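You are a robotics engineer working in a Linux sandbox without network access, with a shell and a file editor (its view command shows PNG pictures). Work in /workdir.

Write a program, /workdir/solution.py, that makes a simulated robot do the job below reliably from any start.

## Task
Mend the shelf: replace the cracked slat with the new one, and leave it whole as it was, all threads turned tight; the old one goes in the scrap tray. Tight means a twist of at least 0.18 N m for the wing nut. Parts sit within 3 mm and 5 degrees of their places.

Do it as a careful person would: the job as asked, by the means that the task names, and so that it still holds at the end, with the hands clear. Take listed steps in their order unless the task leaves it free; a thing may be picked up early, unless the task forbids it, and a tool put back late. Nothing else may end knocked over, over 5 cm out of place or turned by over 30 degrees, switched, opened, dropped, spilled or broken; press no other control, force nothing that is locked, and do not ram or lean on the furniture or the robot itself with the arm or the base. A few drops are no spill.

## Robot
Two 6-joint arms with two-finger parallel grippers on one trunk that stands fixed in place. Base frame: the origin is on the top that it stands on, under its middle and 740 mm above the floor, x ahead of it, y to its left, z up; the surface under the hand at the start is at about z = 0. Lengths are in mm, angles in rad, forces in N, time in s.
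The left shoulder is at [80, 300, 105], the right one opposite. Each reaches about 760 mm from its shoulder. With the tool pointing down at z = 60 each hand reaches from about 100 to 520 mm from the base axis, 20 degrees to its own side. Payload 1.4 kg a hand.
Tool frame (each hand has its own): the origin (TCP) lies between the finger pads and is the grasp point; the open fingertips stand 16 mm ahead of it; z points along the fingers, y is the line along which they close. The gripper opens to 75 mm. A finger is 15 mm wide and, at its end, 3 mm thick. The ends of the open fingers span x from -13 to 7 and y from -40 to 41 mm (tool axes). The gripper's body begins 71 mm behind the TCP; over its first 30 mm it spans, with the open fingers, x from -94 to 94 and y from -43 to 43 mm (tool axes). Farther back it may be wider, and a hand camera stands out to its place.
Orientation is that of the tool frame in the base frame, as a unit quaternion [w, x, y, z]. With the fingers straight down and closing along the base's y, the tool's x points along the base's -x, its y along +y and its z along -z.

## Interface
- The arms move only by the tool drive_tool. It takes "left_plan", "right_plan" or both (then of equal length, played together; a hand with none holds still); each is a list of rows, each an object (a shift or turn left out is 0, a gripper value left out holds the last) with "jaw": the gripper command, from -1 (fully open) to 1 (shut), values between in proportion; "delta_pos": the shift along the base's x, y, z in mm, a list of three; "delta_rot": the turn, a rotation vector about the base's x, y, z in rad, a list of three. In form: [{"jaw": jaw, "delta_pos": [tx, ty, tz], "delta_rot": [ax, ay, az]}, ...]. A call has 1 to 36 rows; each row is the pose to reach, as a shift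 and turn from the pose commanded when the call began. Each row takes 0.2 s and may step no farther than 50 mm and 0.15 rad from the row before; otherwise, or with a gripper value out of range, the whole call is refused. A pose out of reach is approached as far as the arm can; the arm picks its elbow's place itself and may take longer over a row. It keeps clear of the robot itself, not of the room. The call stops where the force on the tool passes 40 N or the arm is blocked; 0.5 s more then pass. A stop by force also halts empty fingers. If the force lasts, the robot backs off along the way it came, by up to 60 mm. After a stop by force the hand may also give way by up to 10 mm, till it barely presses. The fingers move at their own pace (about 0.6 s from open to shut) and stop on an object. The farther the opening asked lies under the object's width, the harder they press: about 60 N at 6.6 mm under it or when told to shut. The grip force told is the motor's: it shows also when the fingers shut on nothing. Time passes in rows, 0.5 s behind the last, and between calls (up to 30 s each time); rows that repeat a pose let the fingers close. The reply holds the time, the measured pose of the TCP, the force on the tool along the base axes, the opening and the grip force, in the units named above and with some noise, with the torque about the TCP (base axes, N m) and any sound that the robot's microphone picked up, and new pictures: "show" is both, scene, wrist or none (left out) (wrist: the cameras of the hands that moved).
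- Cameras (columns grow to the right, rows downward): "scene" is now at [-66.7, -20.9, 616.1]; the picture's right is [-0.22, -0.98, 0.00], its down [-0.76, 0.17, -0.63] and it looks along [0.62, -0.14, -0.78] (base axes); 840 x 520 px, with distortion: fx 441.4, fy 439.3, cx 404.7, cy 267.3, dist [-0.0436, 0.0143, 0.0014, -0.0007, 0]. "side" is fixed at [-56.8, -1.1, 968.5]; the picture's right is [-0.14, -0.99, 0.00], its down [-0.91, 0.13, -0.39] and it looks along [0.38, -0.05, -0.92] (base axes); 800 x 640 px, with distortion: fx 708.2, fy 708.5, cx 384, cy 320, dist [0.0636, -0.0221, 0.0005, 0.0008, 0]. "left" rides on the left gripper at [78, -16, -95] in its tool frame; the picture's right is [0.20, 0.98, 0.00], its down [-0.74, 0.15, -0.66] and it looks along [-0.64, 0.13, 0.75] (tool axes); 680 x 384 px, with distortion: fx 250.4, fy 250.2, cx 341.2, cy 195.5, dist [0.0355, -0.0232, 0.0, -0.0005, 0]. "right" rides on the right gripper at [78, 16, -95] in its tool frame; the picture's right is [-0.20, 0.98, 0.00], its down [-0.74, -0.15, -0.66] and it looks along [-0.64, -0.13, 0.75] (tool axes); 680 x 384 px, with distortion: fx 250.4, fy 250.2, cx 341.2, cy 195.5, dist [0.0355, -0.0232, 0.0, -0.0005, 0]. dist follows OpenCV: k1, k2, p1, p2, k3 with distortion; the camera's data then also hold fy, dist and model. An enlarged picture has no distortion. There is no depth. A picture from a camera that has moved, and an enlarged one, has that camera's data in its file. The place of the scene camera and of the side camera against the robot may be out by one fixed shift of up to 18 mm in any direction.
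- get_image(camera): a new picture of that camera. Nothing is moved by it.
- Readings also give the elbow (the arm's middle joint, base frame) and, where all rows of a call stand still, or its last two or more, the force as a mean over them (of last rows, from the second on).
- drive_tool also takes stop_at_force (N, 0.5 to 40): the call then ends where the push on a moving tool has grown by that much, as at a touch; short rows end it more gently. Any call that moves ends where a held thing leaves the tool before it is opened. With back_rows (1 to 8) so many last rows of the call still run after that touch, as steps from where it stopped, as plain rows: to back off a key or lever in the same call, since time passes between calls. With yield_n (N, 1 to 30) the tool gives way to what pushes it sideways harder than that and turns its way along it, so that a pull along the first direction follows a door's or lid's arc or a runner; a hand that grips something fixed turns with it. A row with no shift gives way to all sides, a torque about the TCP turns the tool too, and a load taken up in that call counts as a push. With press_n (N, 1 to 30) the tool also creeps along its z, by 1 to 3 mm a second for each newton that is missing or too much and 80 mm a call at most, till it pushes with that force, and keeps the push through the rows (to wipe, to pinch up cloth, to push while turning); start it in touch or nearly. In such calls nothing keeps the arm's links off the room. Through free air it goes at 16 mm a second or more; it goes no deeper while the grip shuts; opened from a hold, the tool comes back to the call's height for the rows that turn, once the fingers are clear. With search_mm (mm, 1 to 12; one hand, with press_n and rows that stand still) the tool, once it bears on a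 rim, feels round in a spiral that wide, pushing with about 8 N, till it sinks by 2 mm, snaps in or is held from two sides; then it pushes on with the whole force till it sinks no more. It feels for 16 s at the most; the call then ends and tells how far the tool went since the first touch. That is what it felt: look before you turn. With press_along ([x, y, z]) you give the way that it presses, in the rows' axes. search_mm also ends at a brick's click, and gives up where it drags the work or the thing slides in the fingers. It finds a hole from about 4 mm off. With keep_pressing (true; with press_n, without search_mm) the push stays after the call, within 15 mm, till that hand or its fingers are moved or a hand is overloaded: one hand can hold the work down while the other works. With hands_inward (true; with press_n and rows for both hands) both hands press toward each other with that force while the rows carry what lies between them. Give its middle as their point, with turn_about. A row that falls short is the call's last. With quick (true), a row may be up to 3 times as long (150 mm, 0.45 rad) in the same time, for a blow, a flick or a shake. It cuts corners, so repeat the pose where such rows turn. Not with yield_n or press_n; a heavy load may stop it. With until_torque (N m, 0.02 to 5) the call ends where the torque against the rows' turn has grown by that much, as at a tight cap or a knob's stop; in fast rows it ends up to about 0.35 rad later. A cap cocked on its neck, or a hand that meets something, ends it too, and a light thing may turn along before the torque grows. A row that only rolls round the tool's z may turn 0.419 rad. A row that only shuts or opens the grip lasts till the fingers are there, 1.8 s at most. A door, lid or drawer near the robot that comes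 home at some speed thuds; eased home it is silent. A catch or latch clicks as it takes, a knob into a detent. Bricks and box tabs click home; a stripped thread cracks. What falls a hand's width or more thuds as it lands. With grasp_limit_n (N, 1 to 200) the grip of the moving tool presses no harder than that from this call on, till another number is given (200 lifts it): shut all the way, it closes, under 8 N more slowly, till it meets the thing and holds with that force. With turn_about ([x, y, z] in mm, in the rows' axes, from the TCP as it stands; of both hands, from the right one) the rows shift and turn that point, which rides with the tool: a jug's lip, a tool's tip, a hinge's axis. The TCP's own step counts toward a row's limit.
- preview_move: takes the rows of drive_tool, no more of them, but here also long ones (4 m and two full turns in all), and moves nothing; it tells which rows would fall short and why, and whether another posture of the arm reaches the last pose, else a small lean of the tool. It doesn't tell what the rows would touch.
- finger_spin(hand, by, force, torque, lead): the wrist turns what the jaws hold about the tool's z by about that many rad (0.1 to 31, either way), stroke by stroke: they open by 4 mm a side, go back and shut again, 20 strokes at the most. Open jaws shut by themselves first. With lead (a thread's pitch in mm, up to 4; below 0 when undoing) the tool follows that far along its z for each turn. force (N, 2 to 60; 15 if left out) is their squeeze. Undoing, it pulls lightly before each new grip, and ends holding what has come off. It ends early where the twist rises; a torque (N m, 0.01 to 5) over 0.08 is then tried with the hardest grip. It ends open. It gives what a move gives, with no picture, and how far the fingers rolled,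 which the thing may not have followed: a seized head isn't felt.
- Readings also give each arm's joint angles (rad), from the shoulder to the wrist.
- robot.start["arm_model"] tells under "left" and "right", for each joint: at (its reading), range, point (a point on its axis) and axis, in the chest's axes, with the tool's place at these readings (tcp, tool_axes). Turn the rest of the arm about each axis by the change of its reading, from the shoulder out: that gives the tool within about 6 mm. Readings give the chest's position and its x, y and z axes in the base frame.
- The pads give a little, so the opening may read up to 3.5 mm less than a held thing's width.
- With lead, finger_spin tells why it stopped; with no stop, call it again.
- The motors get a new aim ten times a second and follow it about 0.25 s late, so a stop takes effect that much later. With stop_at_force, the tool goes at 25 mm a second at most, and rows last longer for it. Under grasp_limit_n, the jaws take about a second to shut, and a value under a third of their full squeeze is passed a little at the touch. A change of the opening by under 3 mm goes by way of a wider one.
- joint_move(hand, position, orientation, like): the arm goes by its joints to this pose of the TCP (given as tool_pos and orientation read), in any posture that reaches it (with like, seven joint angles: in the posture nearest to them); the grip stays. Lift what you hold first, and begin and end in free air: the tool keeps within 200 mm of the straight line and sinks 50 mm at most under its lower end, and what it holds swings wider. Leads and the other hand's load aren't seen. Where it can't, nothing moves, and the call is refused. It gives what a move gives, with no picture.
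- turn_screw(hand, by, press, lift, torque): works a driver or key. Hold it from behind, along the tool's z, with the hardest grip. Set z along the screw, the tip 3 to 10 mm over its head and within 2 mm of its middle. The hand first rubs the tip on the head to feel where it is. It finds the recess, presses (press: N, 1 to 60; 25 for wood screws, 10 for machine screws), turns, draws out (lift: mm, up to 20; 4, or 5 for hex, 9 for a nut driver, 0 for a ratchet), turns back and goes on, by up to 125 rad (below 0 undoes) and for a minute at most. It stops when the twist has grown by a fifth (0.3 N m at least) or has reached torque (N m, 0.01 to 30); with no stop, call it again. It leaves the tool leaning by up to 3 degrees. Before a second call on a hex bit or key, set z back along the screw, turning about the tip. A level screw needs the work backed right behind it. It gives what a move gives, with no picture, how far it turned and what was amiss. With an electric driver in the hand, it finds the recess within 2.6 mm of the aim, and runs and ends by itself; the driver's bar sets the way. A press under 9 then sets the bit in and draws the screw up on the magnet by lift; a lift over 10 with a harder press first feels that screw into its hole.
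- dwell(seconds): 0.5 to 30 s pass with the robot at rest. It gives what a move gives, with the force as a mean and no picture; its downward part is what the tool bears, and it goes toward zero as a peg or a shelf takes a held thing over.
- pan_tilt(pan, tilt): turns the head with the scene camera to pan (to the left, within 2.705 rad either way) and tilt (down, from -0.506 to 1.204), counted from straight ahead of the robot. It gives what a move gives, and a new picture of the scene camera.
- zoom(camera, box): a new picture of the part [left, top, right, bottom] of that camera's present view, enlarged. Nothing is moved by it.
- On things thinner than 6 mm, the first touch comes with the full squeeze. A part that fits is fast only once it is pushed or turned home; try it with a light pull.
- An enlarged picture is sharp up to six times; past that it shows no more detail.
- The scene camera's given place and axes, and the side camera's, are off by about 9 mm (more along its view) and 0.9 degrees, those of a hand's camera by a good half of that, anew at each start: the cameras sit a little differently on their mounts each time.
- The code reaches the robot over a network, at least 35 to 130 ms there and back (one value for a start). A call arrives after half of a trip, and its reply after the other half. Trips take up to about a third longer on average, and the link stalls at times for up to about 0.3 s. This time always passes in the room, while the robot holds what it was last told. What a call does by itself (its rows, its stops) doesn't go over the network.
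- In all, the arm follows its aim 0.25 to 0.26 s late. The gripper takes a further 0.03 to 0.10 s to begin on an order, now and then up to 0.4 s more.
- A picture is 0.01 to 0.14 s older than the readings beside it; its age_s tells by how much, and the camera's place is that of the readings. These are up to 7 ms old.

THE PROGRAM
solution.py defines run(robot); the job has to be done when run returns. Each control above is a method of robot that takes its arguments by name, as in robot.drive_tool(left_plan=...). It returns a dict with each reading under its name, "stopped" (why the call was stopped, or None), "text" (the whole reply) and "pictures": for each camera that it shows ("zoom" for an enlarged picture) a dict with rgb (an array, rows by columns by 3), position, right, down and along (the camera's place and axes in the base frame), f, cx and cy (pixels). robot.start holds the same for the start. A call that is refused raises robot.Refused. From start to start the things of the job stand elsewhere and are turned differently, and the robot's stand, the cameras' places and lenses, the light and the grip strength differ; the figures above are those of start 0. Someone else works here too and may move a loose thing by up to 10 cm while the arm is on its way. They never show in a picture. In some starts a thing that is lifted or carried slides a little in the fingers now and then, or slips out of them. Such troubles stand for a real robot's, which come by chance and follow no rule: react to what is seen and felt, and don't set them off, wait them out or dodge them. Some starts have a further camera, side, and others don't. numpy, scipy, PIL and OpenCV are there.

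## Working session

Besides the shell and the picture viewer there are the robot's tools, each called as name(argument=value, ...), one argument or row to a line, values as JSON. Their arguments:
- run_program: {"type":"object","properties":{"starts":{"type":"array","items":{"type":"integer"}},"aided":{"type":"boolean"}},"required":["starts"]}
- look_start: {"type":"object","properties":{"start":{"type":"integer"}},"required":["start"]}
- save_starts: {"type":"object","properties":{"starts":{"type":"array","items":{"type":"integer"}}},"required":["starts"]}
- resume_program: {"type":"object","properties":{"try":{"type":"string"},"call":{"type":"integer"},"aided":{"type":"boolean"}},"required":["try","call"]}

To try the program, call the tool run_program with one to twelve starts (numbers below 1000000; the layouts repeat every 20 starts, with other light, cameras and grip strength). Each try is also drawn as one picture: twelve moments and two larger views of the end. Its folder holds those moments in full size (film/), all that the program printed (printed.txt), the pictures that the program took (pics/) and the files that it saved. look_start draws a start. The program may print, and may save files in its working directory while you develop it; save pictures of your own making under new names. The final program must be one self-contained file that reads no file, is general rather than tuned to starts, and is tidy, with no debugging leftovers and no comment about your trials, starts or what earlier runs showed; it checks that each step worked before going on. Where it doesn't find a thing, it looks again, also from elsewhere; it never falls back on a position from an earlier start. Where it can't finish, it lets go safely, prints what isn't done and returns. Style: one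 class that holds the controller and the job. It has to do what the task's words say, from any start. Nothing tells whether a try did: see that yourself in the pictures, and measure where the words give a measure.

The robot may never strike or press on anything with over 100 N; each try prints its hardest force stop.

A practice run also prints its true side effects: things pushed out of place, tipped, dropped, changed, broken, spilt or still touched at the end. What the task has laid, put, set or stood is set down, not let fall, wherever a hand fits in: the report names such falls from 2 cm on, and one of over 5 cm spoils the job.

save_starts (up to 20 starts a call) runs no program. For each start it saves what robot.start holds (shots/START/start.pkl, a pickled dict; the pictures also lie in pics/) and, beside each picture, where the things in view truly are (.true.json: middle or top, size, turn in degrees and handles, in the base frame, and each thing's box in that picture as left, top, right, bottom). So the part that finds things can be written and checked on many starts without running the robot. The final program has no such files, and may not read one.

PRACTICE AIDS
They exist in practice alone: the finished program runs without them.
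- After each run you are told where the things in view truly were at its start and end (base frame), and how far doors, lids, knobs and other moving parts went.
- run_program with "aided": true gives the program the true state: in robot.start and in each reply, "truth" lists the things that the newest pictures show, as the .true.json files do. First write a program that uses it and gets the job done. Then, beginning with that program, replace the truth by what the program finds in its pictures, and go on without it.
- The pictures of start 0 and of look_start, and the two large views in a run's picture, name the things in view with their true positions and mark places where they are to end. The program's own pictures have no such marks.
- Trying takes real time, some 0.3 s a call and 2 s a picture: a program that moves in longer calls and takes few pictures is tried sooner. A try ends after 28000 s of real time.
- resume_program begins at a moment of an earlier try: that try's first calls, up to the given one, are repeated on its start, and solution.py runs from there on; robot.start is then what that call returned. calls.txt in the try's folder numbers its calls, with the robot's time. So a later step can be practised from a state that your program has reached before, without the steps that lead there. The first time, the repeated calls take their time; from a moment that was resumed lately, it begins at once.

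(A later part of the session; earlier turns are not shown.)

run_program(
  starts=[20,21,22,23,24,45,28,29,31,54,36,58],
  aided=true,
)

```text
start 20: the program ran to its end; ended at 1450 s after 535 calls; force stops 0; side effects: none; picture: runs/016_start20/film.png
truly, at the start (base frame, mm): slat middle [328.0, 2.0, 26.0], turned -90.0 degrees; slat middle [328.0, -64.0, 26.0], turned -90.0 degrees; slat middle [286.0, -353.0, 6.0], turned 105.0 degrees; slat middle [328.0, -196.0, 26.0], turned -90.0 degrees; holding batten middle [234.0, -97.0, 39.0], turned -90.0 degrees; spacer collar middle [234.0, -97.0, 50.0], turned -90.0 degrees; holding batten middle [422.0, -97.0, 39.0], turned -90.0 degrees; spacer collar middle [422.0, -97.0, 50.0], turned -90.0 degrees; wing nut middle [234.0, -97.0, 64.0], turned -90.0 degrees; wing nut middle [422.0, -97.0, 64.0], turned -90.0 degrees; cracked slat middle [328.0, -130.0, 26.0], turned -90.0 degrees; scrap top [333.0, 283.0, 4.0], turned -90.0 degrees; scrap tray middle [333.0, 283.0, 18.0], turned -90.0 degrees; shelf frame middle [328.0, -97.0, 32.0], turned -90.0 degrees; leaflet middle [585.0, -69.0, 133.0], turned -92.0 degrees
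truly, at the end (base frame, mm): slat middle [328.0, 1.0, 26.0], turned -90.0 degrees; slat middle [328.0, -65.0, 26.0], turned -90.0 degrees; slat middle [328.0, -130.0, 26.0], turned 90.0 degrees; slat middle [327.0, -197.0, 26.0], turned -90.0 degrees; holding batten middle [234.0, -97.0, 39.0], turned -90.0 degrees; spacer collar middle [90.0, -122.0, 4.0], turned -90.0 degrees; holding batten middle [422.0, -97.0, 39.0], turned -90.0 degrees; spacer collar middle [139.0, -500.0, 4.0], turned -90.0 degrees; wing nut middle [241.0, -448.0, 11.0], turned -90.0 degrees; wing nut middle [341.0, -422.0, 11.0], turned -90.0 degrees; cracked slat middle [333.0, 281.0, 10.0], turned 90.0 degrees; scrap top [333.0, 283.0, 4.0], turned -90.0 degrees; shelf frame middle [327.0, -98.0, 32.0], turned -90.0 degrees; leaflet middle [585.0, -69.0, 133.0], turned -92.0 degrees; scrap tray middle [333.0, 283.0, 18.0], turned -90.0 degrees
Looking again: the batten slipped out of the fingers.
Looking again: the batten slipped out of the fingers.
Looking again: the cracked slat slipped out of the fingers.
Looking again: the slat slipped out of the fingers.
Looking again: the slat slipped out of the fingers.
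Looking again: the batten slipped out of the fingers.
Looking again: the batten slipped out of the fingers.
enough

start 21: the program ran to its end; ended at 1603 s after 622 calls; force stops 1, the hardest at 40 N; side effects: none; picture: runs/016_start21/film.png
truly, at the start (base frame, mm): slat middle [328.0, 102.0, 26.0], turned -90.0 degrees; slat middle [328.0, 36.0, 26.0], turned -90.0 degrees; slat middle [349.0, -345.0, 6.0], turned 162.0 degrees; slat middle [328.0, -96.0, 26.0], turned -90.0 degrees; holding batten middle [234.0, 3.0, 39.0], turned -90.0 degrees; spacer collar middle [234.0, 3.0, 50.0], turned -90.0 degrees; holding batten middle [422.0, 3.0, 39.0], turned -90.0 degrees; spacer collar middle [422.0, 3.0, 50.0], turned -90.0 degrees; wing nut middle [234.0, 3.0, 64.0], turned -90.0 degrees; wing nut middle [422.0, 3.0, 64.0], turned -90.0 degrees; cracked slat middle [328.0, -30.0, 26.0], turned -90.0 degrees; scrap top [333.0, 383.0, 4.0], turned -90.0 degrees; scrap tray middle [333.0, 383.0, 18.0], turned -90.0 degrees; shelf frame middle [328.0, 3.0, 32.0], turned -90.0 degrees; leaflet middle [584.0, -6.0, 133.0], turned -90.0 degrees
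truly, at the end (base frame, mm): slat middle [329.0, 101.0, 26.0], turned -90.0 degrees; slat middle [329.0, 36.0, 26.0], turned -90.0 degrees; slat middle [329.0, -30.0, 26.0], turned 90.0 degrees; slat middle [329.0, -96.0, 26.0], turned -90.0 degrees; holding batten middle [235.0, 4.0, 39.0], turned -90.0 degrees; spacer collar middle [263.0, -321.0, 4.0], turned -91.0 degrees; holding batten middle [423.0, 2.0, 39.0], turned -90.0 degrees; spacer collar middle [239.0, -397.0, 4.0], turned -85.0 degrees; wing nut middle [264.0, -246.0, 11.0], turned -89.0 degrees; wing nut middle [65.0, -123.0, 11.0], turned -90.0 degrees; cracked slat middle [329.0, 380.0, 10.0], turned -90.0 degrees; scrap top [333.0, 383.0, 4.0], turned -90.0 degrees; shelf frame middle [329.0, 3.0, 32.0], turned -90.0 degrees; leaflet middle [584.0, -6.0, 133.0], turned -90.0 degrees; scrap tray middle [333.0, 383.0, 18.0], turned -90.0 degrees
Looking again: the batten slipped out of the fingers.
Looking again: the batten slipped out of the fingers.
Looking again: the batten slipped out of the fingers.
Looking again: the cracked slat slipped out of the fingers.
Looking again: the cracked slat sticks.
Looking again: the slat slipped out of the fingers.
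Looking again: the batten slipped out of the fingers.
Looking again: the batten slipped out of the fingers.
enough

start 22: the program ran to its end; ended at 1717 s after 630 calls; force stops 0; side effects: none; picture: runs/016_start22/film.png
truly, at the start (base frame, mm): slat middle [378.0, -48.0, 26.0], turned -90.0 degrees; slat middle [378.0, -114.0, 26.0], turned -90.0 degrees; slat middle [196.0, -429.0, 6.0], turned 102.0 degrees; slat middle [378.0, -246.0, 26.0], turned -90.0 degrees; holding batten middle [284.0, -147.0, 39.0], turned -90.0 degrees; spacer collar middle [284.0, -147.0, 50.0], turned -90.0 degrees; holding batten middle [472.0, -147.0, 39.0], turned -90.0 degrees; spacer collar middle [472.0, -147.0, 50.0], turned -90.0 degrees; wing nut middle [284.0, -147.0, 64.0], turned -90.0 degrees; wing nut middle [472.0, -147.0, 64.0], turned -90.0 degrees; cracked slat middle [378.0, -180.0, 26.0], turned -90.0 degrees; scrap top [383.0, 233.0, 4.0], turned -90.0 degrees; scrap tray middle [383.0, 233.0, 18.0], turned -90.0 degrees; shelf frame middle [378.0, -147.0, 32.0], turned -90.0 degrees; leaflet middle [629.0, -156.0, 133.0], turned -95.0 degrees
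truly, at the end (base frame, mm): slat middle [378.0, -49.0, 26.0], turned -90.0 degrees; slat middle [378.0, -115.0, 26.0], turned -90.0 degrees; slat middle [378.0, -181.0, 26.0], turned 90.0 degrees; slat middle [378.0, -247.0, 26.0], turned -90.0 degrees; holding batten middle [284.0, -147.0, 39.0], turned -90.0 degrees; spacer collar middle [265.0, -501.0, 4.0], turned -90.0 degrees; holding batten middle [472.0, -148.0, 39.0], turned -90.0 degrees; spacer collar middle [339.0, -471.0, 4.0], turned -90.0 degrees; wing nut middle [362.0, -397.0, 11.0], turned -90.0 degrees; wing nut middle [415.0, -399.0, 11.0], turned -90.0 degrees; cracked slat middle [382.0, 236.0, 10.0], turned -90.0 degrees; scrap top [383.0, 233.0, 4.0], turned -90.0 degrees; shelf frame middle [378.0, -148.0, 32.0], turned -90.0 degrees; scrap tray middle [383.0, 233.0, 18.0], turned -90.0 degrees; leaflet middle [629.0, -156.0, 133.0], turned -95.0 degrees
Looking again: the batten slipped out of the fingers.
Looking again: the batten slipped out of the fingers.
Looking again: the cracked slat slipped out of the fingers.
Looking again: the cracked slat slipped out of the fingers.
Looking again: the cracked slat cannot reach its place in this grip.
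Looking again: the slat slipped out of the fingers.
Looking again: the batten slipped out of the fingers.
Looking again: the batten slipped out of the fingers.
Looking again: the batten slipped out of the fingers.
Looking again: the batten slipped out of the fingers.
enough

start 23: the program ran to its end; ended at 1597 s after 612 calls; force stops 0; side effects: none; picture: runs/016_start23/film.png
truly, at the start (base frame, mm): slat middle [378.0, 52.0, 26.0], turned -90.0 degrees; slat middle [378.0, -14.0, 26.0], turned -90.0 degrees; slat middle [384.0, -401.0, 6.0], turned 37.0 degrees; slat middle [378.0, -146.0, 26.0], turned -90.0 degrees; holding batten middle [284.0, -47.0, 39.0], turned -90.0 degrees; spacer collar middle [284.0, -47.0, 50.0], turned -90.0 degrees; holding batten middle [472.0, -47.0, 39.0], turned -90.0 degrees; spacer collar middle [472.0, -47.0, 50.0], turned -90.0 degrees; wing nut middle [284.0, -47.0, 64.0], turned -90.0 degrees; wing nut middle [472.0, -47.0, 64.0], turned -90.0 degrees; cracked slat middle [378.0, -80.0, 26.0], turned -90.0 degrees; scrap top [383.0, 333.0, 4.0], turned -90.0 degrees; scrap tray middle [383.0, 333.0, 18.0], turned -90.0 degrees; shelf frame middle [378.0, -47.0, 32.0], turned -90.0 degrees; leaflet middle [624.0, -71.0, 133.0], turned -87.0 degrees
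truly, at the end (base frame, mm): slat middle [379.0, 52.0, 26.0], turned -90.0 degrees; slat middle [379.0, -14.0, 26.0], turned -90.0 degrees; slat middle [378.0, -80.0, 26.0], turned 90.0 degrees; slat middle [379.0, -146.0, 26.0], turned -90.0 degrees; holding batten middle [285.0, -47.0, 39.0], turned -90.0 degrees; spacer collar middle [238.0, 179.0, 4.0], turned -90.0 degrees; holding batten middle [473.0, -47.0, 39.0], turned -90.0 degrees; spacer collar middle [315.0, 203.0, 4.0], turned -90.0 degrees; wing nut middle [415.0, -298.0, 11.0], turned -90.0 degrees; wing nut middle [264.0, -297.0, 11.0], turned -90.0 degrees; cracked slat middle [386.0, 333.0, 10.0], turned -90.0 degrees; scrap top [383.0, 332.0, 4.0], turned -90.0 degrees; shelf frame middle [379.0, -47.0, 32.0], turned -90.0 degrees; scrap tray middle [383.0, 332.0, 18.0], turned -90.0 degrees; leaflet middle [624.0, -71.0, 133.0], turned -87.0 degrees
Looking again: the batten slipped out of the fingers.
Looking again: the batten slipped out of the fingers.
Looking again: the batten slipped out of the fingers.
Looking again: the cracked slat slipped out of the fingers.
Looking again: the slat slipped out of the fingers.
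Looking again: the slat slipped out of the fingers.
Looking again: the batten slipped out of the fingers.
Looking again: the batten slipped out of the fingers.
enough

start 24: the program ran to its end; ended at 1440 s after 471 calls; force stops 0; side effects: none; picture: runs/016_start24/film.png
truly, at the start (base frame, mm): slat middle [378.0, 252.0, 26.0], turned -90.0 degrees; slat middle [378.0, 186.0, 26.0], turned -90.0 degrees; slat middle [182.0, -104.0, 6.0], turned -126.0 degrees; slat middle [378.0, 54.0, 26.0], turned -90.0 degrees; holding batten middle [284.0, 153.0, 39.0], turned -90.0 degrees; spacer collar middle [284.0, 153.0, 50.0], turned -90.0 degrees; holding batten middle [472.0, 153.0, 39.0], turned -90.0 degrees; spacer collar middle [472.0, 153.0, 50.0], turned -90.0 degrees; wing nut middle [284.0, 153.0, 64.0], turned -90.0 degrees; wing nut middle [472.0, 153.0, 64.0], turned -90.0 degrees; cracked slat middle [378.0, 120.0, 26.0], turned -90.0 degrees; scrap top [383.0, 533.0, 4.0], turned -90.0 degrees; shelf frame middle [378.0, 153.0, 32.0], turned -90.0 degrees; leaflet middle [624.0, 176.0, 133.0], turned -84.0 degrees; scrap tray middle [383.0, 533.0, 18.0], turned -90.0 degrees
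truly, at the end (base frame, mm): slat middle [377.0, 251.0, 26.0], turned -90.0 degrees; slat middle [377.0, 185.0, 26.0], turned -90.0 degrees; slat middle [182.0, -104.0, 6.0], turned -126.0 degrees; slat middle [377.0, 53.0, 26.0], turned -90.0 degrees; holding batten middle [286.0, 378.0, 7.0], turned 0.0 degrees; spacer collar middle [138.0, 502.0, 4.0], turned -90.0 degrees; holding batten middle [189.0, 126.0, 7.0], turned -90.0 degrees; spacer collar middle [188.0, 552.0, 4.0], turned -90.0 degrees; wing nut middle [115.0, 77.0, 11.0], turned 45.0 degrees; wing nut middle [188.0, 453.0, 11.0], turned -90.0 degrees; cracked slat middle [382.0, 532.0, 10.0], turned -90.0 degrees; scrap top [383.0, 533.0, 4.0], turned -90.0 degrees; scrap tray middle [383.0, 533.0, 18.0], turned -90.0 degrees; shelf frame middle [377.0, 152.0, 32.0], turned -90.0 degrees
Looking again: the batten slipped out of the fingers.
Looking again: the cracked slat slipped out of the fingers.
Looking again: the cracked slat slipped out of the fingers.
Looking again: the cracked slat does not go down.
Stopped: the cracked slat is not to be found.  Not done: laying the cracked slat in the scrap tray; picking up what fell into the frame; putting in the new slat; putting back the battens and collars; tightening the wing nuts; taking the hands clear.

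start 45: the program ran to its end; ended at 1332 s after 441 calls; force stops 0; side effects: none; picture: runs/016_start45/film.png
truly, at the start (base frame, mm): slat middle [378.0, -48.0, 26.0], turned -90.0 degrees; slat middle [378.0, -114.0, 26.0], turned -90.0 degrees; slat middle [469.0, -493.0, 6.0], turned 158.0 degrees; slat middle [378.0, -246.0, 26.0], turned -90.0 degrees; holding batten middle [284.0, -147.0, 39.0], turned -90.0 degrees; spacer collar middle [284.0, -147.0, 50.0], turned -90.0 degrees; holding batten middle [472.0, -147.0, 39.0], turned -90.0 degrees; spacer collar middle [472.0, -147.0, 50.0], turned -90.0 degrees; wing nut middle [284.0, -147.0, 64.0], turned -90.0 degrees; wing nut middle [472.0, -147.0, 64.0], turned -90.0 degrees; cracked slat middle [378.0, -180.0, 26.0], turned -90.0 degrees; scrap top [383.0, 233.0, 4.0], turned -90.0 degrees; scrap tray middle [383.0, 233.0, 18.0], turned -90.0 degrees; shelf frame middle [378.0, -147.0, 32.0], turned -90.0 degrees; leaflet middle [628.0, -90.0, 133.0], turned -86.0 degrees
truly, at the end (base frame, mm): slat middle [378.0, -48.0, 26.0], turned -90.0 degrees; slat middle [378.0, -114.0, 26.0], turned -90.0 degrees; slat middle [469.0, -493.0, 6.0], turned 158.0 degrees; slat middle [379.0, -246.0, 26.0], turned -90.0 degrees; holding batten middle [285.0, -169.0, 68.0], turned -89.0 degrees; spacer collar middle [114.0, -98.0, 4.0], turned -89.0 degrees; holding batten middle [472.0, -147.0, 39.0], turned -90.0 degrees; spacer collar middle [240.0, -373.0, 4.0], turned -90.0 degrees; wing nut middle [411.0, -423.0, 11.0], turned -90.0 degrees; wing nut middle [114.0, 54.0, 11.0], turned 135.0 degrees; cracked slat middle [379.0, -180.0, 26.0], turned -90.0 degrees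; scrap top [383.0, 233.0, 4.0], turned -90.0 degrees; scrap tray middle [383.0, 233.0, 18.0], turned -90.0 degrees; shelf frame middle [378.0, -147.0, 32.0], turned -90.0 degrees
Looking again: the batten slipped out of the fingers.
Looking again: the batten slipped out of the fingers.
Looking again: the batten is not where it was.
Looking again: the batten is not where it was.
Looking again: the batten is not where it was.
Looking again: the batten is not where it was.
Looking again: the batten is not where it was.
Looking again: the batten is not where it was.
Stopped: the batten cannot be laid aside.  Not done: taking off the wing nuts, collars and battens; laying the cracked slat in the scrap tray; picking up what fell into the frame; putting in the new slat; putting back the battens and collars; tightening the wing nuts; taking the hands clear.

start 28: the program ran to its end; ended at 1598 s after 633 calls; force stops 0; side effects: none; picture: runs/016_start28/film.png
truly, at the start (base frame, mm): slat middle [378.0, 152.0, 26.0], turned -90.0 degrees; slat middle [378.0, 86.0, 26.0], turned -90.0 degrees; slat middle [183.0, -189.0, 6.0], turned -82.0 degrees; slat middle [378.0, -46.0, 26.0], turned -90.0 degrees; holding batten middle [284.0, 53.0, 39.0], turned -90.0 degrees; spacer collar middle [284.0, 53.0, 50.0], turned -90.0 degrees; holding batten middle [472.0, 53.0, 39.0], turned -90.0 degrees; spacer collar middle [472.0, 53.0, 50.0], turned -90.0 degrees; wing nut middle [284.0, 53.0, 64.0], turned -90.0 degrees; wing nut middle [472.0, 53.0, 64.0], turned -90.0 degrees; cracked slat middle [378.0, 20.0, 26.0], turned -90.0 degrees; scrap top [383.0, 433.0, 4.0], turned -90.0 degrees; scrap tray middle [383.0, 433.0, 18.0], turned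 -90.0 degrees; shelf frame middle [378.0, 53.0, 32.0], turned -90.0 degrees; leaflet middle [635.0, -50.0, 133.0], turned -88.0 degrees
truly, at the end (base frame, mm): slat middle [377.0, 152.0, 26.0], turned -90.0 degrees; slat middle [377.0, 86.0, 26.0], turned -90.0 degrees; slat middle [377.0, 20.0, 26.0], turned -90.0 degrees; slat middle [377.0, -46.0, 26.0], turned -90.0 degrees; holding batten middle [284.0, 54.0, 39.0], turned -90.0 degrees; spacer collar middle [362.0, -221.0, 11.0], turned -25.0 degrees; holding batten middle [472.0, 53.0, 39.0], turned -90.0 degrees; spacer collar middle [439.0, 302.0, 4.0], turned -90.0 degrees; wing nut middle [290.0, 301.0, 11.0], turned -90.0 degrees; wing nut middle [364.0, 303.0, 11.0], turned -89.0 degrees; cracked slat middle [382.0, 433.0, 10.0], turned -90.0 degrees; scrap top [383.0, 433.0, 4.0], turned -90.0 degrees; shelf frame middle [377.0, 53.0, 32.0], turned -90.0 degrees; leaflet middle [635.0, -50.0, 133.0], turned -88.0 degrees; scrap tray middle [383.0, 433.0, 18.0], turned -90.0 degrees
Looking again: the batten slipped out of the fingers.
Looking again: the batten slipped out of the fingers.
Looking again: the cracked slat slipped out of the fingers.
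Looking again: the slat has turned in the fingers.
While freeing the hand: the slat slipped out of the fingers.
Looking again: the slat slipped out of the fingers.
Looking again: the batten slipped out of the fingers.
Looking again: the batten slipped out of the fingers.
enough

start 29: the program ran to its end; ended at 1793 s after 643 calls; force stops 0; side effects: none; picture: runs/016_start29/film.png
truly, at the start (base frame, mm): slat middle [378.0, 52.0, 26.0], turned -90.0 degrees; slat middle [378.0, -14.0, 26.0], turned -90.0 degrees; slat middle [302.0, -313.0, 6.0], turned 45.0 degrees; slat middle [378.0, -146.0, 26.0], turned -90.0 degrees; holding batten middle [284.0, -47.0, 39.0], turned -90.0 degrees; spacer collar middle [284.0, -47.0, 50.0], turned -90.0 degrees; holding batten middle [472.0, -47.0, 39.0], turned -90.0 degrees; spacer collar middle [472.0, -47.0, 50.0], turned -90.0 degrees; wing nut middle [284.0, -47.0, 64.0], turned -90.0 degrees; wing nut middle [472.0, -47.0, 64.0], turned -90.0 degrees; cracked slat middle [378.0, -80.0, 26.0], turned -90.0 degrees; scrap top [383.0, 333.0, 4.0], turned -90.0 degrees; scrap tray middle [383.0, 333.0, 18.0], turned -90.0 degrees; shelf frame middle [378.0, -47.0, 32.0], turned -90.0 degrees; leaflet middle [633.0, -14.0, 133.0], turned -89.0 degrees
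truly, at the end (base frame, mm): 
Looking again: the wing nut does not lie as it was laid.
Looking again: the wing nut does not lie as it was laid.
Looking again: the batten slipped out of the fingers.
Looking again: the batten slipped out of the fingers.
Looking again: the batten slipped out of the fingers.
Looking again: the batten slipped out of the fingers.
Looking again: the cracked slat slipped out of the fingers.
Looking again: the cracked slat slipped out of the fingers.
Stopped: the cracked slat is out of reach.  Not done: laying the cracked slat in the scrap tray; picking up what fell into the frame; putting in the new slat; putting back the battens and collars; tightening the wing nuts; taking the hands clear.

start 31: the program ran to its end; ended at 1563 s after 641 calls; force stops 0; side effects: none; picture: runs/016_start31/film.png
truly, at the start (base frame, mm): slat middle [378.0, 102.0, 26.0], turned -90.0 degrees; slat middle [378.0, 36.0, 26.0], turned -90.0 degrees; slat middle [389.0, -287.0, 6.0], turned -111.0 degrees; slat middle [378.0, -96.0, 26.0], turned -90.0 degrees; holding batten middle [284.0, 3.0, 39.0], turned -90.0 degrees; spacer collar middle [284.0, 3.0, 50.0], turned -90.0 degrees; holding batten middle [472.0, 3.0, 39.0], turned -90.0 degrees; spacer collar middle [472.0, 3.0, 50.0], turned -90.0 degrees; wing nut middle [284.0, 3.0, 64.0], turned -90.0 degrees; wing nut middle [472.0, 3.0, 64.0], turned -90.0 degrees; cracked slat middle [378.0, -30.0, 26.0], turned -90.0 degrees; scrap top [383.0, 383.0, 4.0], turned -90.0 degrees; scrap tray middle [383.0, 383.0, 18.0], turned -90.0 degrees; shelf frame middle [378.0, 3.0, 32.0], turned -90.0 degrees; leaflet middle [628.0, -30.0, 133.0], turned -85.0 degrees
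truly, at the end (base frame, mm): slat middle [377.0, 103.0, 26.0], turned -90.0 degrees; slat middle [377.0, 37.0, 26.0], turned -90.0 degrees; slat middle [377.0, -29.0, 26.0], turned -90.0 degrees; slat middle [377.0, -95.0, 26.0], turned -90.0 degrees; holding batten middle [284.0, 4.0, 39.0], turned -90.0 degrees; spacer collar middle [339.0, 254.0, 4.0], turned -90.0 degrees; holding batten middle [471.0, 5.0, 39.0], turned -90.0 degrees; spacer collar middle [191.0, -195.0, 4.0], turned -134.0 degrees; wing nut middle [240.0, -245.0, 11.0], turned -87.0 degrees; wing nut middle [267.0, 253.0, 11.0], turned -89.0 degrees; cracked slat middle [378.0, 378.0, 10.0], turned -90.0 degrees; scrap top [383.0, 383.0, 4.0], turned -90.0 degrees; shelf frame middle [377.0, 4.0, 32.0], turned -90.0 degrees; leaflet middle [628.0, -30.0, 133.0], turned -85.0 degrees; scrap tray middle [383.0, 383.0, 18.0], turned -90.0 degrees
Looking again: the batten slipped out of the fingers.
Looking again: the batten slipped out of the fingers.
Looking again: the batten slipped out of the fingers.
Looking again: the cracked slat slipped out of the fingers.
Looking again: the slat slipped out of the fingers.
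Looking again: the slat slipped out of the fingers.
Looking again: the batten slipped out of the fingers.
Looking again: the batten slipped out of the fingers.
enough

start 54: the program ran to its end; ended at 1589 s after 644 calls; force stops 0; side effects: none; picture: runs/016_start54/film.png
truly, at the start (base frame, mm): slat middle [378.0, 52.0, 26.0], turned -90.0 degrees; slat middle [378.0, -14.0, 26.0], turned -90.0 degrees; slat middle [464.0, -393.0, 6.0], turned 47.0 degrees; slat middle [378.0, -146.0, 26.0], turned -90.0 degrees; holding batten middle [284.0, -47.0, 39.0], turned -90.0 degrees; spacer collar middle [284.0, -47.0, 50.0], turned -90.0 degrees; holding batten middle [472.0, -47.0, 39.0], turned -90.0 degrees; spacer collar middle [472.0, -47.0, 50.0], turned -90.0 degrees; wing nut middle [284.0, -47.0, 64.0], turned -90.0 degrees; wing nut middle [472.0, -47.0, 64.0], turned -90.0 degrees; cracked slat middle [378.0, -80.0, 26.0], turned -90.0 degrees; scrap top [383.0, 333.0, 4.0], turned -90.0 degrees; scrap tray middle [383.0, 333.0, 18.0], turned -90.0 degrees; shelf frame middle [378.0, -47.0, 32.0], turned -90.0 degrees; leaflet middle [622.0, -18.0, 133.0], turned -92.0 degrees
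truly, at the end (base frame, mm): slat middle [378.0, 51.0, 26.0], turned -90.0 degrees; slat middle [378.0, -15.0, 26.0], turned -90.0 degrees; slat middle [378.0, -80.0, 26.0], turned 90.0 degrees; slat middle [378.0, -147.0, 26.0], turned -90.0 degrees; holding batten middle [284.0, -47.0, 39.0], turned -90.0 degrees; spacer collar middle [240.0, 176.0, 4.0], turned -90.0 degrees; holding batten middle [472.0, -47.0, 39.0], turned -90.0 degrees; spacer collar middle [315.0, 202.0, 4.0], turned -90.0 degrees; wing nut middle [293.0, -297.0, 11.0], turned -91.0 degrees; wing nut middle [266.0, -373.0, 11.0], turned -90.0 degrees; cracked slat middle [383.0, 332.0, 10.0], turned -90.0 degrees; scrap top [383.0, 334.0, 4.0], turned -90.0 degrees; shelf frame middle [378.0, -48.0, 32.0], turned -90.0 degrees; scrap tray middle [383.0, 334.0, 18.0], turned -90.0 degrees; leaflet middle [622.0, -18.0, 133.0], turned -92.0 degrees
Looking again: the batten slipped out of the fingers.
Looking again: the batten slipped out of the fingers.
Looking again: the batten slipped out of the fingers.
Looking again: the cracked slat slipped out of the fingers.
Looking again: the slat slipped out of the fingers.
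Looking again: the slat slipped out of the fingers.
Looking again: the batten slipped out of the fingers.
Looking again: the batten slipped out of the fingers.
enough

start 36: the program ran to its end; ended at 1221 s after 488 calls; force stops 0; side effects: sh cracked was dropped, not set down; picture: runs/016_start36/film.png
truly, at the start (base frame, mm): slat middle [378.0, 52.0, 26.0], turned -90.0 degrees; slat middle [378.0, -14.0, 26.0], turned -90.0 degrees; slat middle [424.0, -301.0, 6.0], turned 94.0 degrees; slat middle [378.0, -146.0, 26.0], turned -90.0 degrees; holding batten middle [284.0, -47.0, 39.0], turned -90.0 degrees; spacer collar middle [284.0, -47.0, 50.0], turned -90.0 degrees; holding batten middle [472.0, -47.0, 39.0], turned -90.0 degrees; spacer collar middle [472.0, -47.0, 50.0], turned -90.0 degrees; wing nut middle [284.0, -47.0, 64.0], turned -90.0 degrees; wing nut middle [472.0, -47.0, 64.0], turned -90.0 degrees; cracked slat middle [378.0, -80.0, 26.0], turned -90.0 degrees; scrap top [383.0, 333.0, 4.0], turned -90.0 degrees; scrap tray middle [383.0, 333.0, 18.0], turned -90.0 degrees; shelf frame middle [378.0, -47.0, 32.0], turned -90.0 degrees; leaflet middle [631.0, 32.0, 133.0], turned -86.0 degrees
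truly, at the end (base frame, mm): slat middle [379.0, 51.0, 26.0], turned -90.0 degrees; slat middle [379.0, -15.0, 26.0], turned -90.0 degrees; slat middle [424.0, -301.0, 6.0], turned 94.0 degrees; slat middle [379.0, -147.0, 26.0], turned -90.0 degrees; holding batten middle [140.0, -24.0, 7.0], turned -90.0 degrees; spacer collar middle [240.0, 176.0, 4.0], turned -90.0 degrees; holding batten middle [215.0, -47.0, 7.0], turned -90.0 degrees; spacer collar middle [317.0, 201.0, 4.0], turned -82.0 degrees; wing nut middle [260.0, -293.0, 11.0], turned -89.0 degrees; wing nut middle [286.0, -371.0, 11.0], turned -90.0 degrees; cracked slat middle [363.0, 244.0, 6.0], turned -91.0 degrees; scrap top [383.0, 333.0, 4.0], turned -90.0 degrees; scrap tray middle [383.0, 333.0, 18.0], turned -90.0 degrees; shelf frame middle [379.0, -48.0, 32.0], turned -90.0 degrees; leaflet middle [631.0, 32.0, 133.0], turned -86.0 degrees
Looking again: the batten slipped out of the fingers.
Looking again: the batten slipped out of the fingers.
Looking again: the cracked slat slipped out of the fingers.
Looking again: the cracked slat slipped out of the fingers.
Stopped: the cracked slat is out of reach.  Not done: laying the cracked slat in the scrap tray; picking up what fell into the frame; putting in the new slat; putting back the battens and collars; tightening the wing nuts; taking the hands clear.

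start 58: the program ran to its end; ended at 1930 s after 654 calls; force stops 0; side effects: none; picture: runs/016_start58/film.png
truly, at the start (base frame, mm): slat middle [378.0, 102.0, 26.0], turned -90.0 degrees; slat middle [378.0, 36.0, 26.0], turned -90.0 degrees; slat middle [259.0, -246.0, 6.0], turned 58.0 degrees; slat middle [378.0, -96.0, 26.0], turned -90.0 degrees; holding batten middle [284.0, 3.0, 39.0], turned -90.0 degrees; spacer collar middle [284.0, 3.0, 50.0], turned -90.0 degrees; holding batten middle [472.0, 3.0, 39.0], turned -90.0 degrees; spacer collar middle [472.0, 3.0, 50.0], turned -90.0 degrees; wing nut middle [284.0, 3.0, 64.0], turned -90.0 degrees; wing nut middle [472.0, 3.0, 64.0], turned -90.0 degrees; cracked slat middle [378.0, -30.0, 26.0], turned -90.0 degrees; scrap top [383.0, 383.0, 4.0], turned -90.0 degrees; scrap tray middle [383.0, 383.0, 18.0], turned -90.0 degrees; leaflet middle [626.0, -84.0, 133.0], turned -88.0 degrees; shelf frame middle [378.0, 3.0, 32.0], turned -90.0 degrees
truly, at the end (base frame, mm): slat middle [377.0, 103.0, 26.0], turned -90.0 degrees; slat middle [377.0, 37.0, 26.0], turned -90.0 degrees; slat middle [259.0, -246.0, 6.0], turned 58.0 degrees; slat middle [378.0, -95.0, 26.0], turned -90.0 degrees; holding batten middle [136.0, 3.0, 7.0], turned -91.0 degrees; spacer collar middle [340.0, 254.0, 4.0], turned -90.0 degrees; holding batten middle [233.0, 2.0, 14.0], turned -87.0 degrees; spacer collar middle [415.0, 253.0, 4.0], turned -90.0 degrees; wing nut middle [413.0, -246.0, 11.0], turned -90.0 degrees; wing nut middle [268.0, 251.0, 11.0], turned -89.0 degrees; cracked slat middle [378.0, -29.0, 26.0], turned -90.0 degrees; scrap top [383.0, 383.0, 4.0], turned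 -90.0 degrees; scrap tray middle [383.0, 383.0, 18.0], turned -90.0 degrees; shelf frame middle [378.0, 4.0, 32.0], turned -90.0 degrees; leaflet middle [626.0, -84.0, 133.0], turned -88.0 degrees
Looking again: the batten slipped out of the fingers.
Looking again: the batten slipped out of the fingers.
Looking again: the batten is not where it was.
Looking again: the batten is not where it was.
Looking again: the fingers missed the batten.
Looking again: the batten is not where it was.
Looking again: the batten is not where it was.
Looking again: the batten is not where it was.
Looking again: the fingers missed the batten.
Stopped: the batten cannot be laid aside.  Not done: taking off the wing nuts, collars and battens; laying the cracked slat in the scrap tray; picking up what fell into the frame; putting in the new slat; putting back the battens and collars; tightening the wing nuts; taking the hands clear.
```

```bash
cd /workdir; grep -c DROP runs/016*/log.txt | tr '\n' ' '; echo; n=$(grep "DROP" runs/016_start24/log.txt | tail -1 | cut -d' ' -f1); dev/L 016_start24 $((n-4)) $((n+50)) | grep -v "look v" | cut -c1-190 | head -62
```

```text
runs/016_start20/log.txt:7 runs/016_start21/log.txt:7 runs/016_start22/log.txt:8 runs/016_start23/log.txt:8 runs/016_start24/log.txt:3 runs/016_start28/log.txt:7 runs/016_start29/log.txt:6 runs/016_start31/log.txt:8 runs/016_start36/log.txt:4 runs/016_start45/log.txt:2 runs/016_start54/log.txt:8 runs/016_start58/log.txt:2 
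330 952s     < ease None [-1.1  0.8 -5.4  0.4  0.7 -0.1][-3.0 -32.9 30.3 y-0.4 t1.9] true [ -4. -34.  27.] y0 t4 gap 43.1 F [ 0.3  0.1 -0.2] Tz 0.00
331 952s    < lifts True [-3.3 -32.9 30.0 y-0.4 t1.8] true [ -4. -34.  27.] y0 t4 gap 43.1 F [ 0.3  0.1 -0.2] Tz 0.00
331 952s   > place left
333 955s      fit v101 cracked slat True 0.66/55 0.65/55 0.62/55 [-4.0 -31.8 80.0 y-0.3 t4.4] true [ -6. -33.  72.] y0 t5
333 955s    < hoist None [-4.0 -31.8 80.0 y-0.3 t4.4] true [ -6. -33.  72.] y0 t5 gap 43.1 F [-0.3 -0.5 -1.5] Tz 0.00
334 958s    !! DROP carry cracked slat [-12.5 146.3 86.5 y-0.0 t3.1] true [-15. 144.  81.] y0 t4
336 961s    !! SETBACK in carry the cracked slat slipped out of the fingers (gap 0.1)
336 961s   > empty_hand
338 966s   > search cracked slat
340 973s     on_table 0.73 [-28.5 166.3 0.0 y0.0 t0.0]
340 973s     choose v102 cracked slat False 0.82/30 0.82/30 guess [-28.5 166.3 0.0 y0.0 t0.0] [-12.4 146.2 88.1 y0.0 t2.7] true [-15. 144.  31.] y0 t4
340 973s     choose v102 cracked slat False 0.64/24 0.61/21 0.28/9 guess [-12.5 146.3 29.6 y-0.0 t34.8] [-12.4 146.2 88.1 y0.0 t2.7] true [-15. 144.  31.] y0 t4
342 982s     on_table 0.70 [-4.5 142.3 0.0 y0.0 t0.0]
342 982s     choose v103 cracked slat False 0.43/23 0.42/22 guess [-4.5 142.3 0.0 y0.0 t0.0] [-12.4 146.2 88.1 y0.0 t2.7] true [-15. 144.  31.] y0 t4
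342 982s     choose v103 cracked slat True 0.66/73 0.66/72 0.49/44 guess [-12.5 146.3 29.6 y-0.0 t34.8] [-12.6 145.0 37.2 y1.2 t2.1] true [-15. 144.  31.] y0 t4
342 982s   > search scrap tray
344 992s     on_table 0.98 [6.0 380.0 0.0 y0.0 t0.0]
344 992s   > pick cracked slat
346 1000s     fit v105 cracked slat True 0.60/47 0.88/72 [-13.0 144.5 37.0 y0.3 t2.1] true [-15. 144.  31.] y0 t4
347 1003s    < reach None [ 1.4  0.   1.8 -0.3 -0.7 -0.1]
348 1007s    < ease None [ 1.3 -0.3  1.3 -0.1 -0.4  0.2] gap 58.9 F [-1.2 -0.4  0.3] Tz -0.01
349 1007s     fit v106 cracked slat True 0.39/56 0.94/99 [-12.9 144.6 37.1 y-0.9 t2.1] true [-15. 144.  31.] y0 t4
350 1010s    < reach None [ 0.1 -0.3  0.5  0.  -0.  -0. ]
351 1012s    < grasp None [-12.9 144.6 37.1 y-0.9 t2.1] true [-15. 143.  31.] y0 t4 gap 43.0 F [ 0.2 -0.3  0.2] Tz 0.00
352 1015s     < ease None [-3.8  0.1 -5.9  0.1  1.3 -0.1][-17.1 144.6 45.1 y-1.1 t2.8] true [-19. 144.  36.] y0 t5 gap 43.0 F [ 0.5 -0.3 -2.2] Tz 0.00
353 1015s    < lifts True [-17.6 144.5 45.0 y-1.1 t2.9] true [-19. 144.  36.] y0 t5 gap 43.0 F [ 0.5 -0.3 -2.2] Tz 0.00
353 1015s   > place left
355 1017s      fit v108 cracked slat True 0.64/73 0.60/71 0.53/55 [-18.7 144.2 80.5 y-1.0 t3.7] true [-21. 144.  71.] y0 t6
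355 1017s    < hoist None [-18.7 144.2 80.5 y-1.0 t3.7] true [-21. 144.  71.] y0 t6 gap 43.0 F [-3.2  1.6 -4.6] Tz 0.01
357 1023s      fit v109 cracked slat True 0.80/80 0.80/79 0.80/78 [5.0 379.9 80.4 y0.4 t1.8] true [  4. 378.  77.] y1 t3
357 1023s    < carry None [5.0 379.9 80.4 y0.4 t1.8] true [  4. 378.  77.] y1 t3 gap 43.0 F [1.3 2.  0.5] Tz -0.02
358 1023s     on_table 0.60 [10.0 384.0 0.0 y0.0 t0.0]
360 1028s      fit v111 cracked slat True 0.87/83 0.87/83 0.87/83 [4.8 379.1 79.4 y0.5 t1.5] true [  3. 377.  77.] y1 t2
360 1028s    < carry None [4.8 379.1 79.4 y0.5 t1.5] true [  3. 377.  77.] y1 t2 gap 43.0 F [-0.5 -0.2 -1.4] Tz 0.03
361 1032s    < reach None [ 1.   0.2 -0.4  0.1 -0.1  0.1]
362 1035s    < ease None [-0.2 -0.2  1.5  0.2 -0.1 -0. ][5.8 379.9 43.2 y-0.0 t0.2] true [  4. 378.  43.] y0 t2 gap 43.0 F [3.4 2.5 0.1] Tz 0.02
363 1037s    < ease None [-0.2 -1.1  1.9  0.2 -0.1 -0. ][5.8 379.0 36.6 y-0.0 t0.2] true [  4. 377.  37.] y0 t2 gap 43.0 F [ 0.1 -0.4 -0.8] Tz -0.04
364 1040s    < ease None [-0.  -0.   4.2  0.2 -0.5  0.1][6.1 380.0 31.9 y0.1 t0.5] true [  4. 378.  31.] y0 t2 gap 43.0 F [-2.5 -1.5 -0.9] Tz 0.01
365 1042s    < ease None [ 0.5  0.1  5.7  0.4 -0.6 -0. ][6.7 380.2 26.3 y-0.0 t0.7] true [  5. 378.  26.] y0 t2 gap 43.0 F [1.3 1.4 1.2] Tz -0.02
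365 1042s   !! SETBACK in place the cracked slat does not go down (gap 43.0)
365 1042s   > empty_hand
366 1047s    < ease None [-0.5 -1.1  4.3  0.4 -0.3  0. ][6.3 379.2 9.5 y0.0 t1.2] true [  4. 378.   8.] y0 t3 gap 43.0 F [-0.2  0.3 -2.4] Tz -0.05
368 1052s   > search cracked slat
370 1059s     on_table 0.87 [-41.3 604.2 0.0 y0.0 t0.0]
370 1059s     choose v112 cracked slat True 0.59/20 0.59/21 0.57/23 guess [-41.3 604.2 0.0 y0.0 t0.0] [-42.2 619.6 0.2 y-0.2 t0.0] true [  4. 379.   4.] y0 t0
372 1065s     on_table 0.94 [-154.2 779.6 0.0 y-30.0 t0.0]
372 1065s     choose v113 cracked slat False 0.07/3 0.05/2 guess [-154.2 779.6 0.0 y-30.0 t0.0] [6.3 379.2 9.5 y0.0 t1.2] true [  4. 379.   4.] y0 t0
372 1065s     choose v113 cracked slat False 0.49/23 0.49/23 0.07/2 guess [-42.2 619.6 -0.0 y-0.2 t0.0] [6.3 379.2 9.5 y0.0 t1.2] true [  4. 379.   4.] y0 t0
374 1074s     on_table 0.95 [-14.2 727.6 0.0 y72.0 t0.0]
374 1074s     choose v114 cracked slat False 0.00/0 0.00/0 guess [-14.2 727.6 0.0 y72.0 t0.0] [6.3 379.2 9.5 y0.0 t1.2] true [  4. 379.   4.] y0 t0
374 1074s     choose v114 cracked slat False 0.48/20 0.47/19 0.00/0 guess [-42.2 619.6 -0.0 y-0.2 t0.0] [6.3 379.2 9.5 y0.0 t1.2] true [  4. 379.   4.] y0 t0
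376 1081s     on_table 0.96 [-222.2 711.6 0.0 y66.0 t0.0]
376 1081s     choose v115 cracked slat False 0.02/1 0.02/1 guess [-222.2 711.6 0.0 y66.0 t0.0] [6.3 379.2 9.5 y0.0 t1.2] true [  4. 379.   4.] y0 t0
376 1081s     choose v115 cracked slat False 0.49/24 0.49/24 0.04/3 guess [-42.2 619.6 -0.0 y-0.2 t0.0] [6.3 379.2 9.5 y0.0 t1.2] true [  4. 379.   4.] y0 t0
378 1087s     on_table 0.23 [-90.0 460.0 0.0 y60.0 t0.0]
379 1087s     on_table 0.48 [50.0 -552.0 0.0 y-36.0 t0.0]
381 1097s     on_table 0.90 [210.0 -684.0 0.0 y-48.0 t0.0]
381 1097s     choose v116 cracked slat False 0.03/1 0.03/1 guess [210.0 -684.0 0.0 y-48.0 t0.0] [6.3 379.2 9.5 y0.0 t1.2] true [  4. 379.   4.] y0 t0
381 1097s     choose v116 cracked slat False 0.04/1 0.02/1 0.00/0 guess [50.0 -552.0 -0.0 y-36.0 t0.0] [6.3 379.2 9.5 y0.0 t1.2] true [  4. 379.   4.] y0 t0
384 1109s     on_table 0.93 [166.0 -700.0 0.0 y-54.0 t0.0]
384 1109s     choose v117 cracked slat False 0.00/0 0.00/0 guess [166.0 -700.0 0.0 y-54.0 t0.0] [6.3 379.2 9.5 y0.0 t1.2] true [  4. 379.   4.] y0 t0
384 1109s     choose v117 cracked slat False 0.00/0 0.00/0 0.00/0 guess [50.0 -552.0 -0.0 y-36.0 t0.0] [6.3 379.2 9.5 y0.0 t1.2] true [  4. 379.   4.] y0 t0
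```

```bash
cd /workdir && for s in 29 36; do n=$(grep "DROP" runs/016_start$s/log.txt | tail -1 | cut -d' ' -f1); dev/L 016_start$s $((n-1)) $((n+50)) | grep -v "look v" | cut -c1-190 | head -16; echo; done; grep -B4 -A6 "as it was laid" runs/016_start29/log.txt | grep -v "look v"| cut -c1-190
```

```text
629 1710s    < lifts True [-1.5 -31.3 30.9 y-0.2 t0.6] true  gap 43.0 F [-4.2  7.4 -3.5] Tz -0.01
629 1710s   > place left
630 1712s    !! DROP hoist cracked slat [-1.1 -30.3 47.0 y0.0 t0.8] true 
632 1714s    !! SETBACK in hoist the cracked slat slipped out of the fingers (gap 0.1)
632 1714s   > empty_hand
634 1719s   > search cracked slat
637 1733s     on_table 0.91 [2.9 -22.3 0.0 y17.9 t0.0]
637 1733s     choose v254 cracked slat False 0.03/2 0.17/6 0.21/7 guess [2.9 -22.3 0.0 y17.9 t0.0] [-0.3 -31.8 62.2 y-0.1 t1.2] true 
637 1733s     choose v254 cracked slat True 0.70/84 0.66/83 0.64/82 guess [-1.1 -30.3 20.0 y0.0 t0.0] [-1.1 -27.9 28.8 y0.1 t16.7] true 
637 1733s   > search scrap tray
640 1751s     on_table 0.97 [6.0 380.0 0.0 y0.0 t0.0]
640 1751s  !! SETBACK in scrap_old_slat the cracked slat is out of reach (gap 75.0)
640 1751s  > empty_hand


475 1179s      fit v141 cracked slat True 0.80/74 0.80/76 0.77/73 [-18.5 108.1 80.2 y-4.2 t2.2] true [-19. 107.  79.] y-4 t1
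475 1179s    < hoist None [-18.5 108.1 80.2 y-4.2 t2.2] true [-19. 107.  79.] y-4 t1 gap 42.9 F [-1.1  1.1 -1.9] Tz -0.03
476 1182s    !! DROP carry cracked slat [-14.1 292.1 82.9 y-1.0 t1.5] true [-15. 291.  81.] y-1 t1
478 1185s    !! SETBACK in carry the cracked slat slipped out of the fingers (gap 0.1)
478 1185s   > empty_hand
480 1190s   > search cracked slat
482 1197s     on_table 0.89 [-14.1 292.1 0.0 y-1.0 t0.0]
482 1197s     choose v142 cracked slat True 1.00/35 1.00/35 guess [-14.1 292.1 0.0 y-1.0 t0.0] [-15.0 291.5 0.0 y-1.2 t0.0] true [-15. 291.   0.] y-1 t0
482 1197s   > search scrap tray
485 1207s     on_table 0.98 [6.0 380.0 0.0 y0.0 t0.0]
485 1207s  !! SETBACK in scrap_old_slat the cracked slat is out of reach (gap 74.9)
485 1207s  > empty_hand


279 737s    < reach None [ 1.   0.9  2.3 -0.1 -0.2 -0.1]
280 740s    < ease None [ 1.2  0.3  8.3  0.5 -0.6 -0.2][-138.6 -324.6 11.6 y-0.2 t0.7] true [-137. -324.   12.] y0 t0 gap 14.8 F [-1.5  0.4  8.6] Tz 0.00
285 746s     fit v79 wing nut False 0.09/16 0.18/19 [-138.8 -324.5 11.9 y-0.2 t0.7] true [-158. -327.   -6.] y32 t124
285 746s   !! SETBACK in place the wing nut does not lie as it was laid (gap 29.7)
285 746s   > empty_hand
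287 751s   > search wing nut
290 756s     choose v81 wing nut False 0.42/54 0.35/46 0.35/51 guess [-138.7 -324.6 -0.0 y-0.2 t0.0] [-138.8 -324.5 11.9 y-0.2 t0.7] true [-158. -327.   -6.] y32 t124
291 756s     choose v82 wing nut False 0.41/53 0.39/63 0.39/49 guess [-147.5 -315.6 0.0 y-0.2 t0.0] [-138.8 -324.5 11.9 y-0.2 t0.7] true [-158. -327.   -6.] y32 t124
292 756s     choose v83 wing nut False 0.30/33 0.29/27 0.26/29 guess [-103.5 -354.8 0.0 y-0.2 t0.0] [-138.8 -324.5 11.9 y-0.2 t0.7] true [-158. -327.   -6.] y32 t124
--
328 868s    < reach None [ 0.1  1.   0.7  0.2 -0.1 -0. ]
329 871s    < ease None [ 2.   2.   8.3  0.8 -1.2  0.1][-137.6 -322.8 17.2 y43.7 t61.6] true [-129. -315.   10.] y224 t64 gap 39.7 F [-0.2 -1.2  5.9] Tz 0.01
334 876s     fit v107 wing nut False 0.11/23 0.34/67 [-138.2 -322.8 17.7 y43.4 t61.6] true [-141. -327.    0.] y205 t0
334 876s   !! SETBACK in place the wing nut does not lie as it was laid (gap 54.8)
334 876s   > empty_hand
336 882s   > search wing nut
340 891s     choose v109 wing nut False 0.40/46 0.39/51 0.36/41 guess [-132.4 -317.5 -0.0 y43.7 t0.0] [-138.2 -322.8 17.7 y43.4 t61.6] true [-141. -327.    0.] y205 t0
341 891s     choose v110 wing nut False 0.60/76 0.44/51 0.39/41 guess [-137.8 -322.0 0.0 y43.7 t0.0] [-138.2 -322.8 17.7 y43.4 t61.6] true [-141. -327.    0.] y205 t0
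342 891s     choose v111 wing nut False 0.29/27 0.26/25 0.26/29 guess [-98.8 -355.0 0.0 y43.7 t0.0] [-138.2 -322.8 17.7 y43.4 t61.6] true [-141. -327.    0.] y205 t0
```

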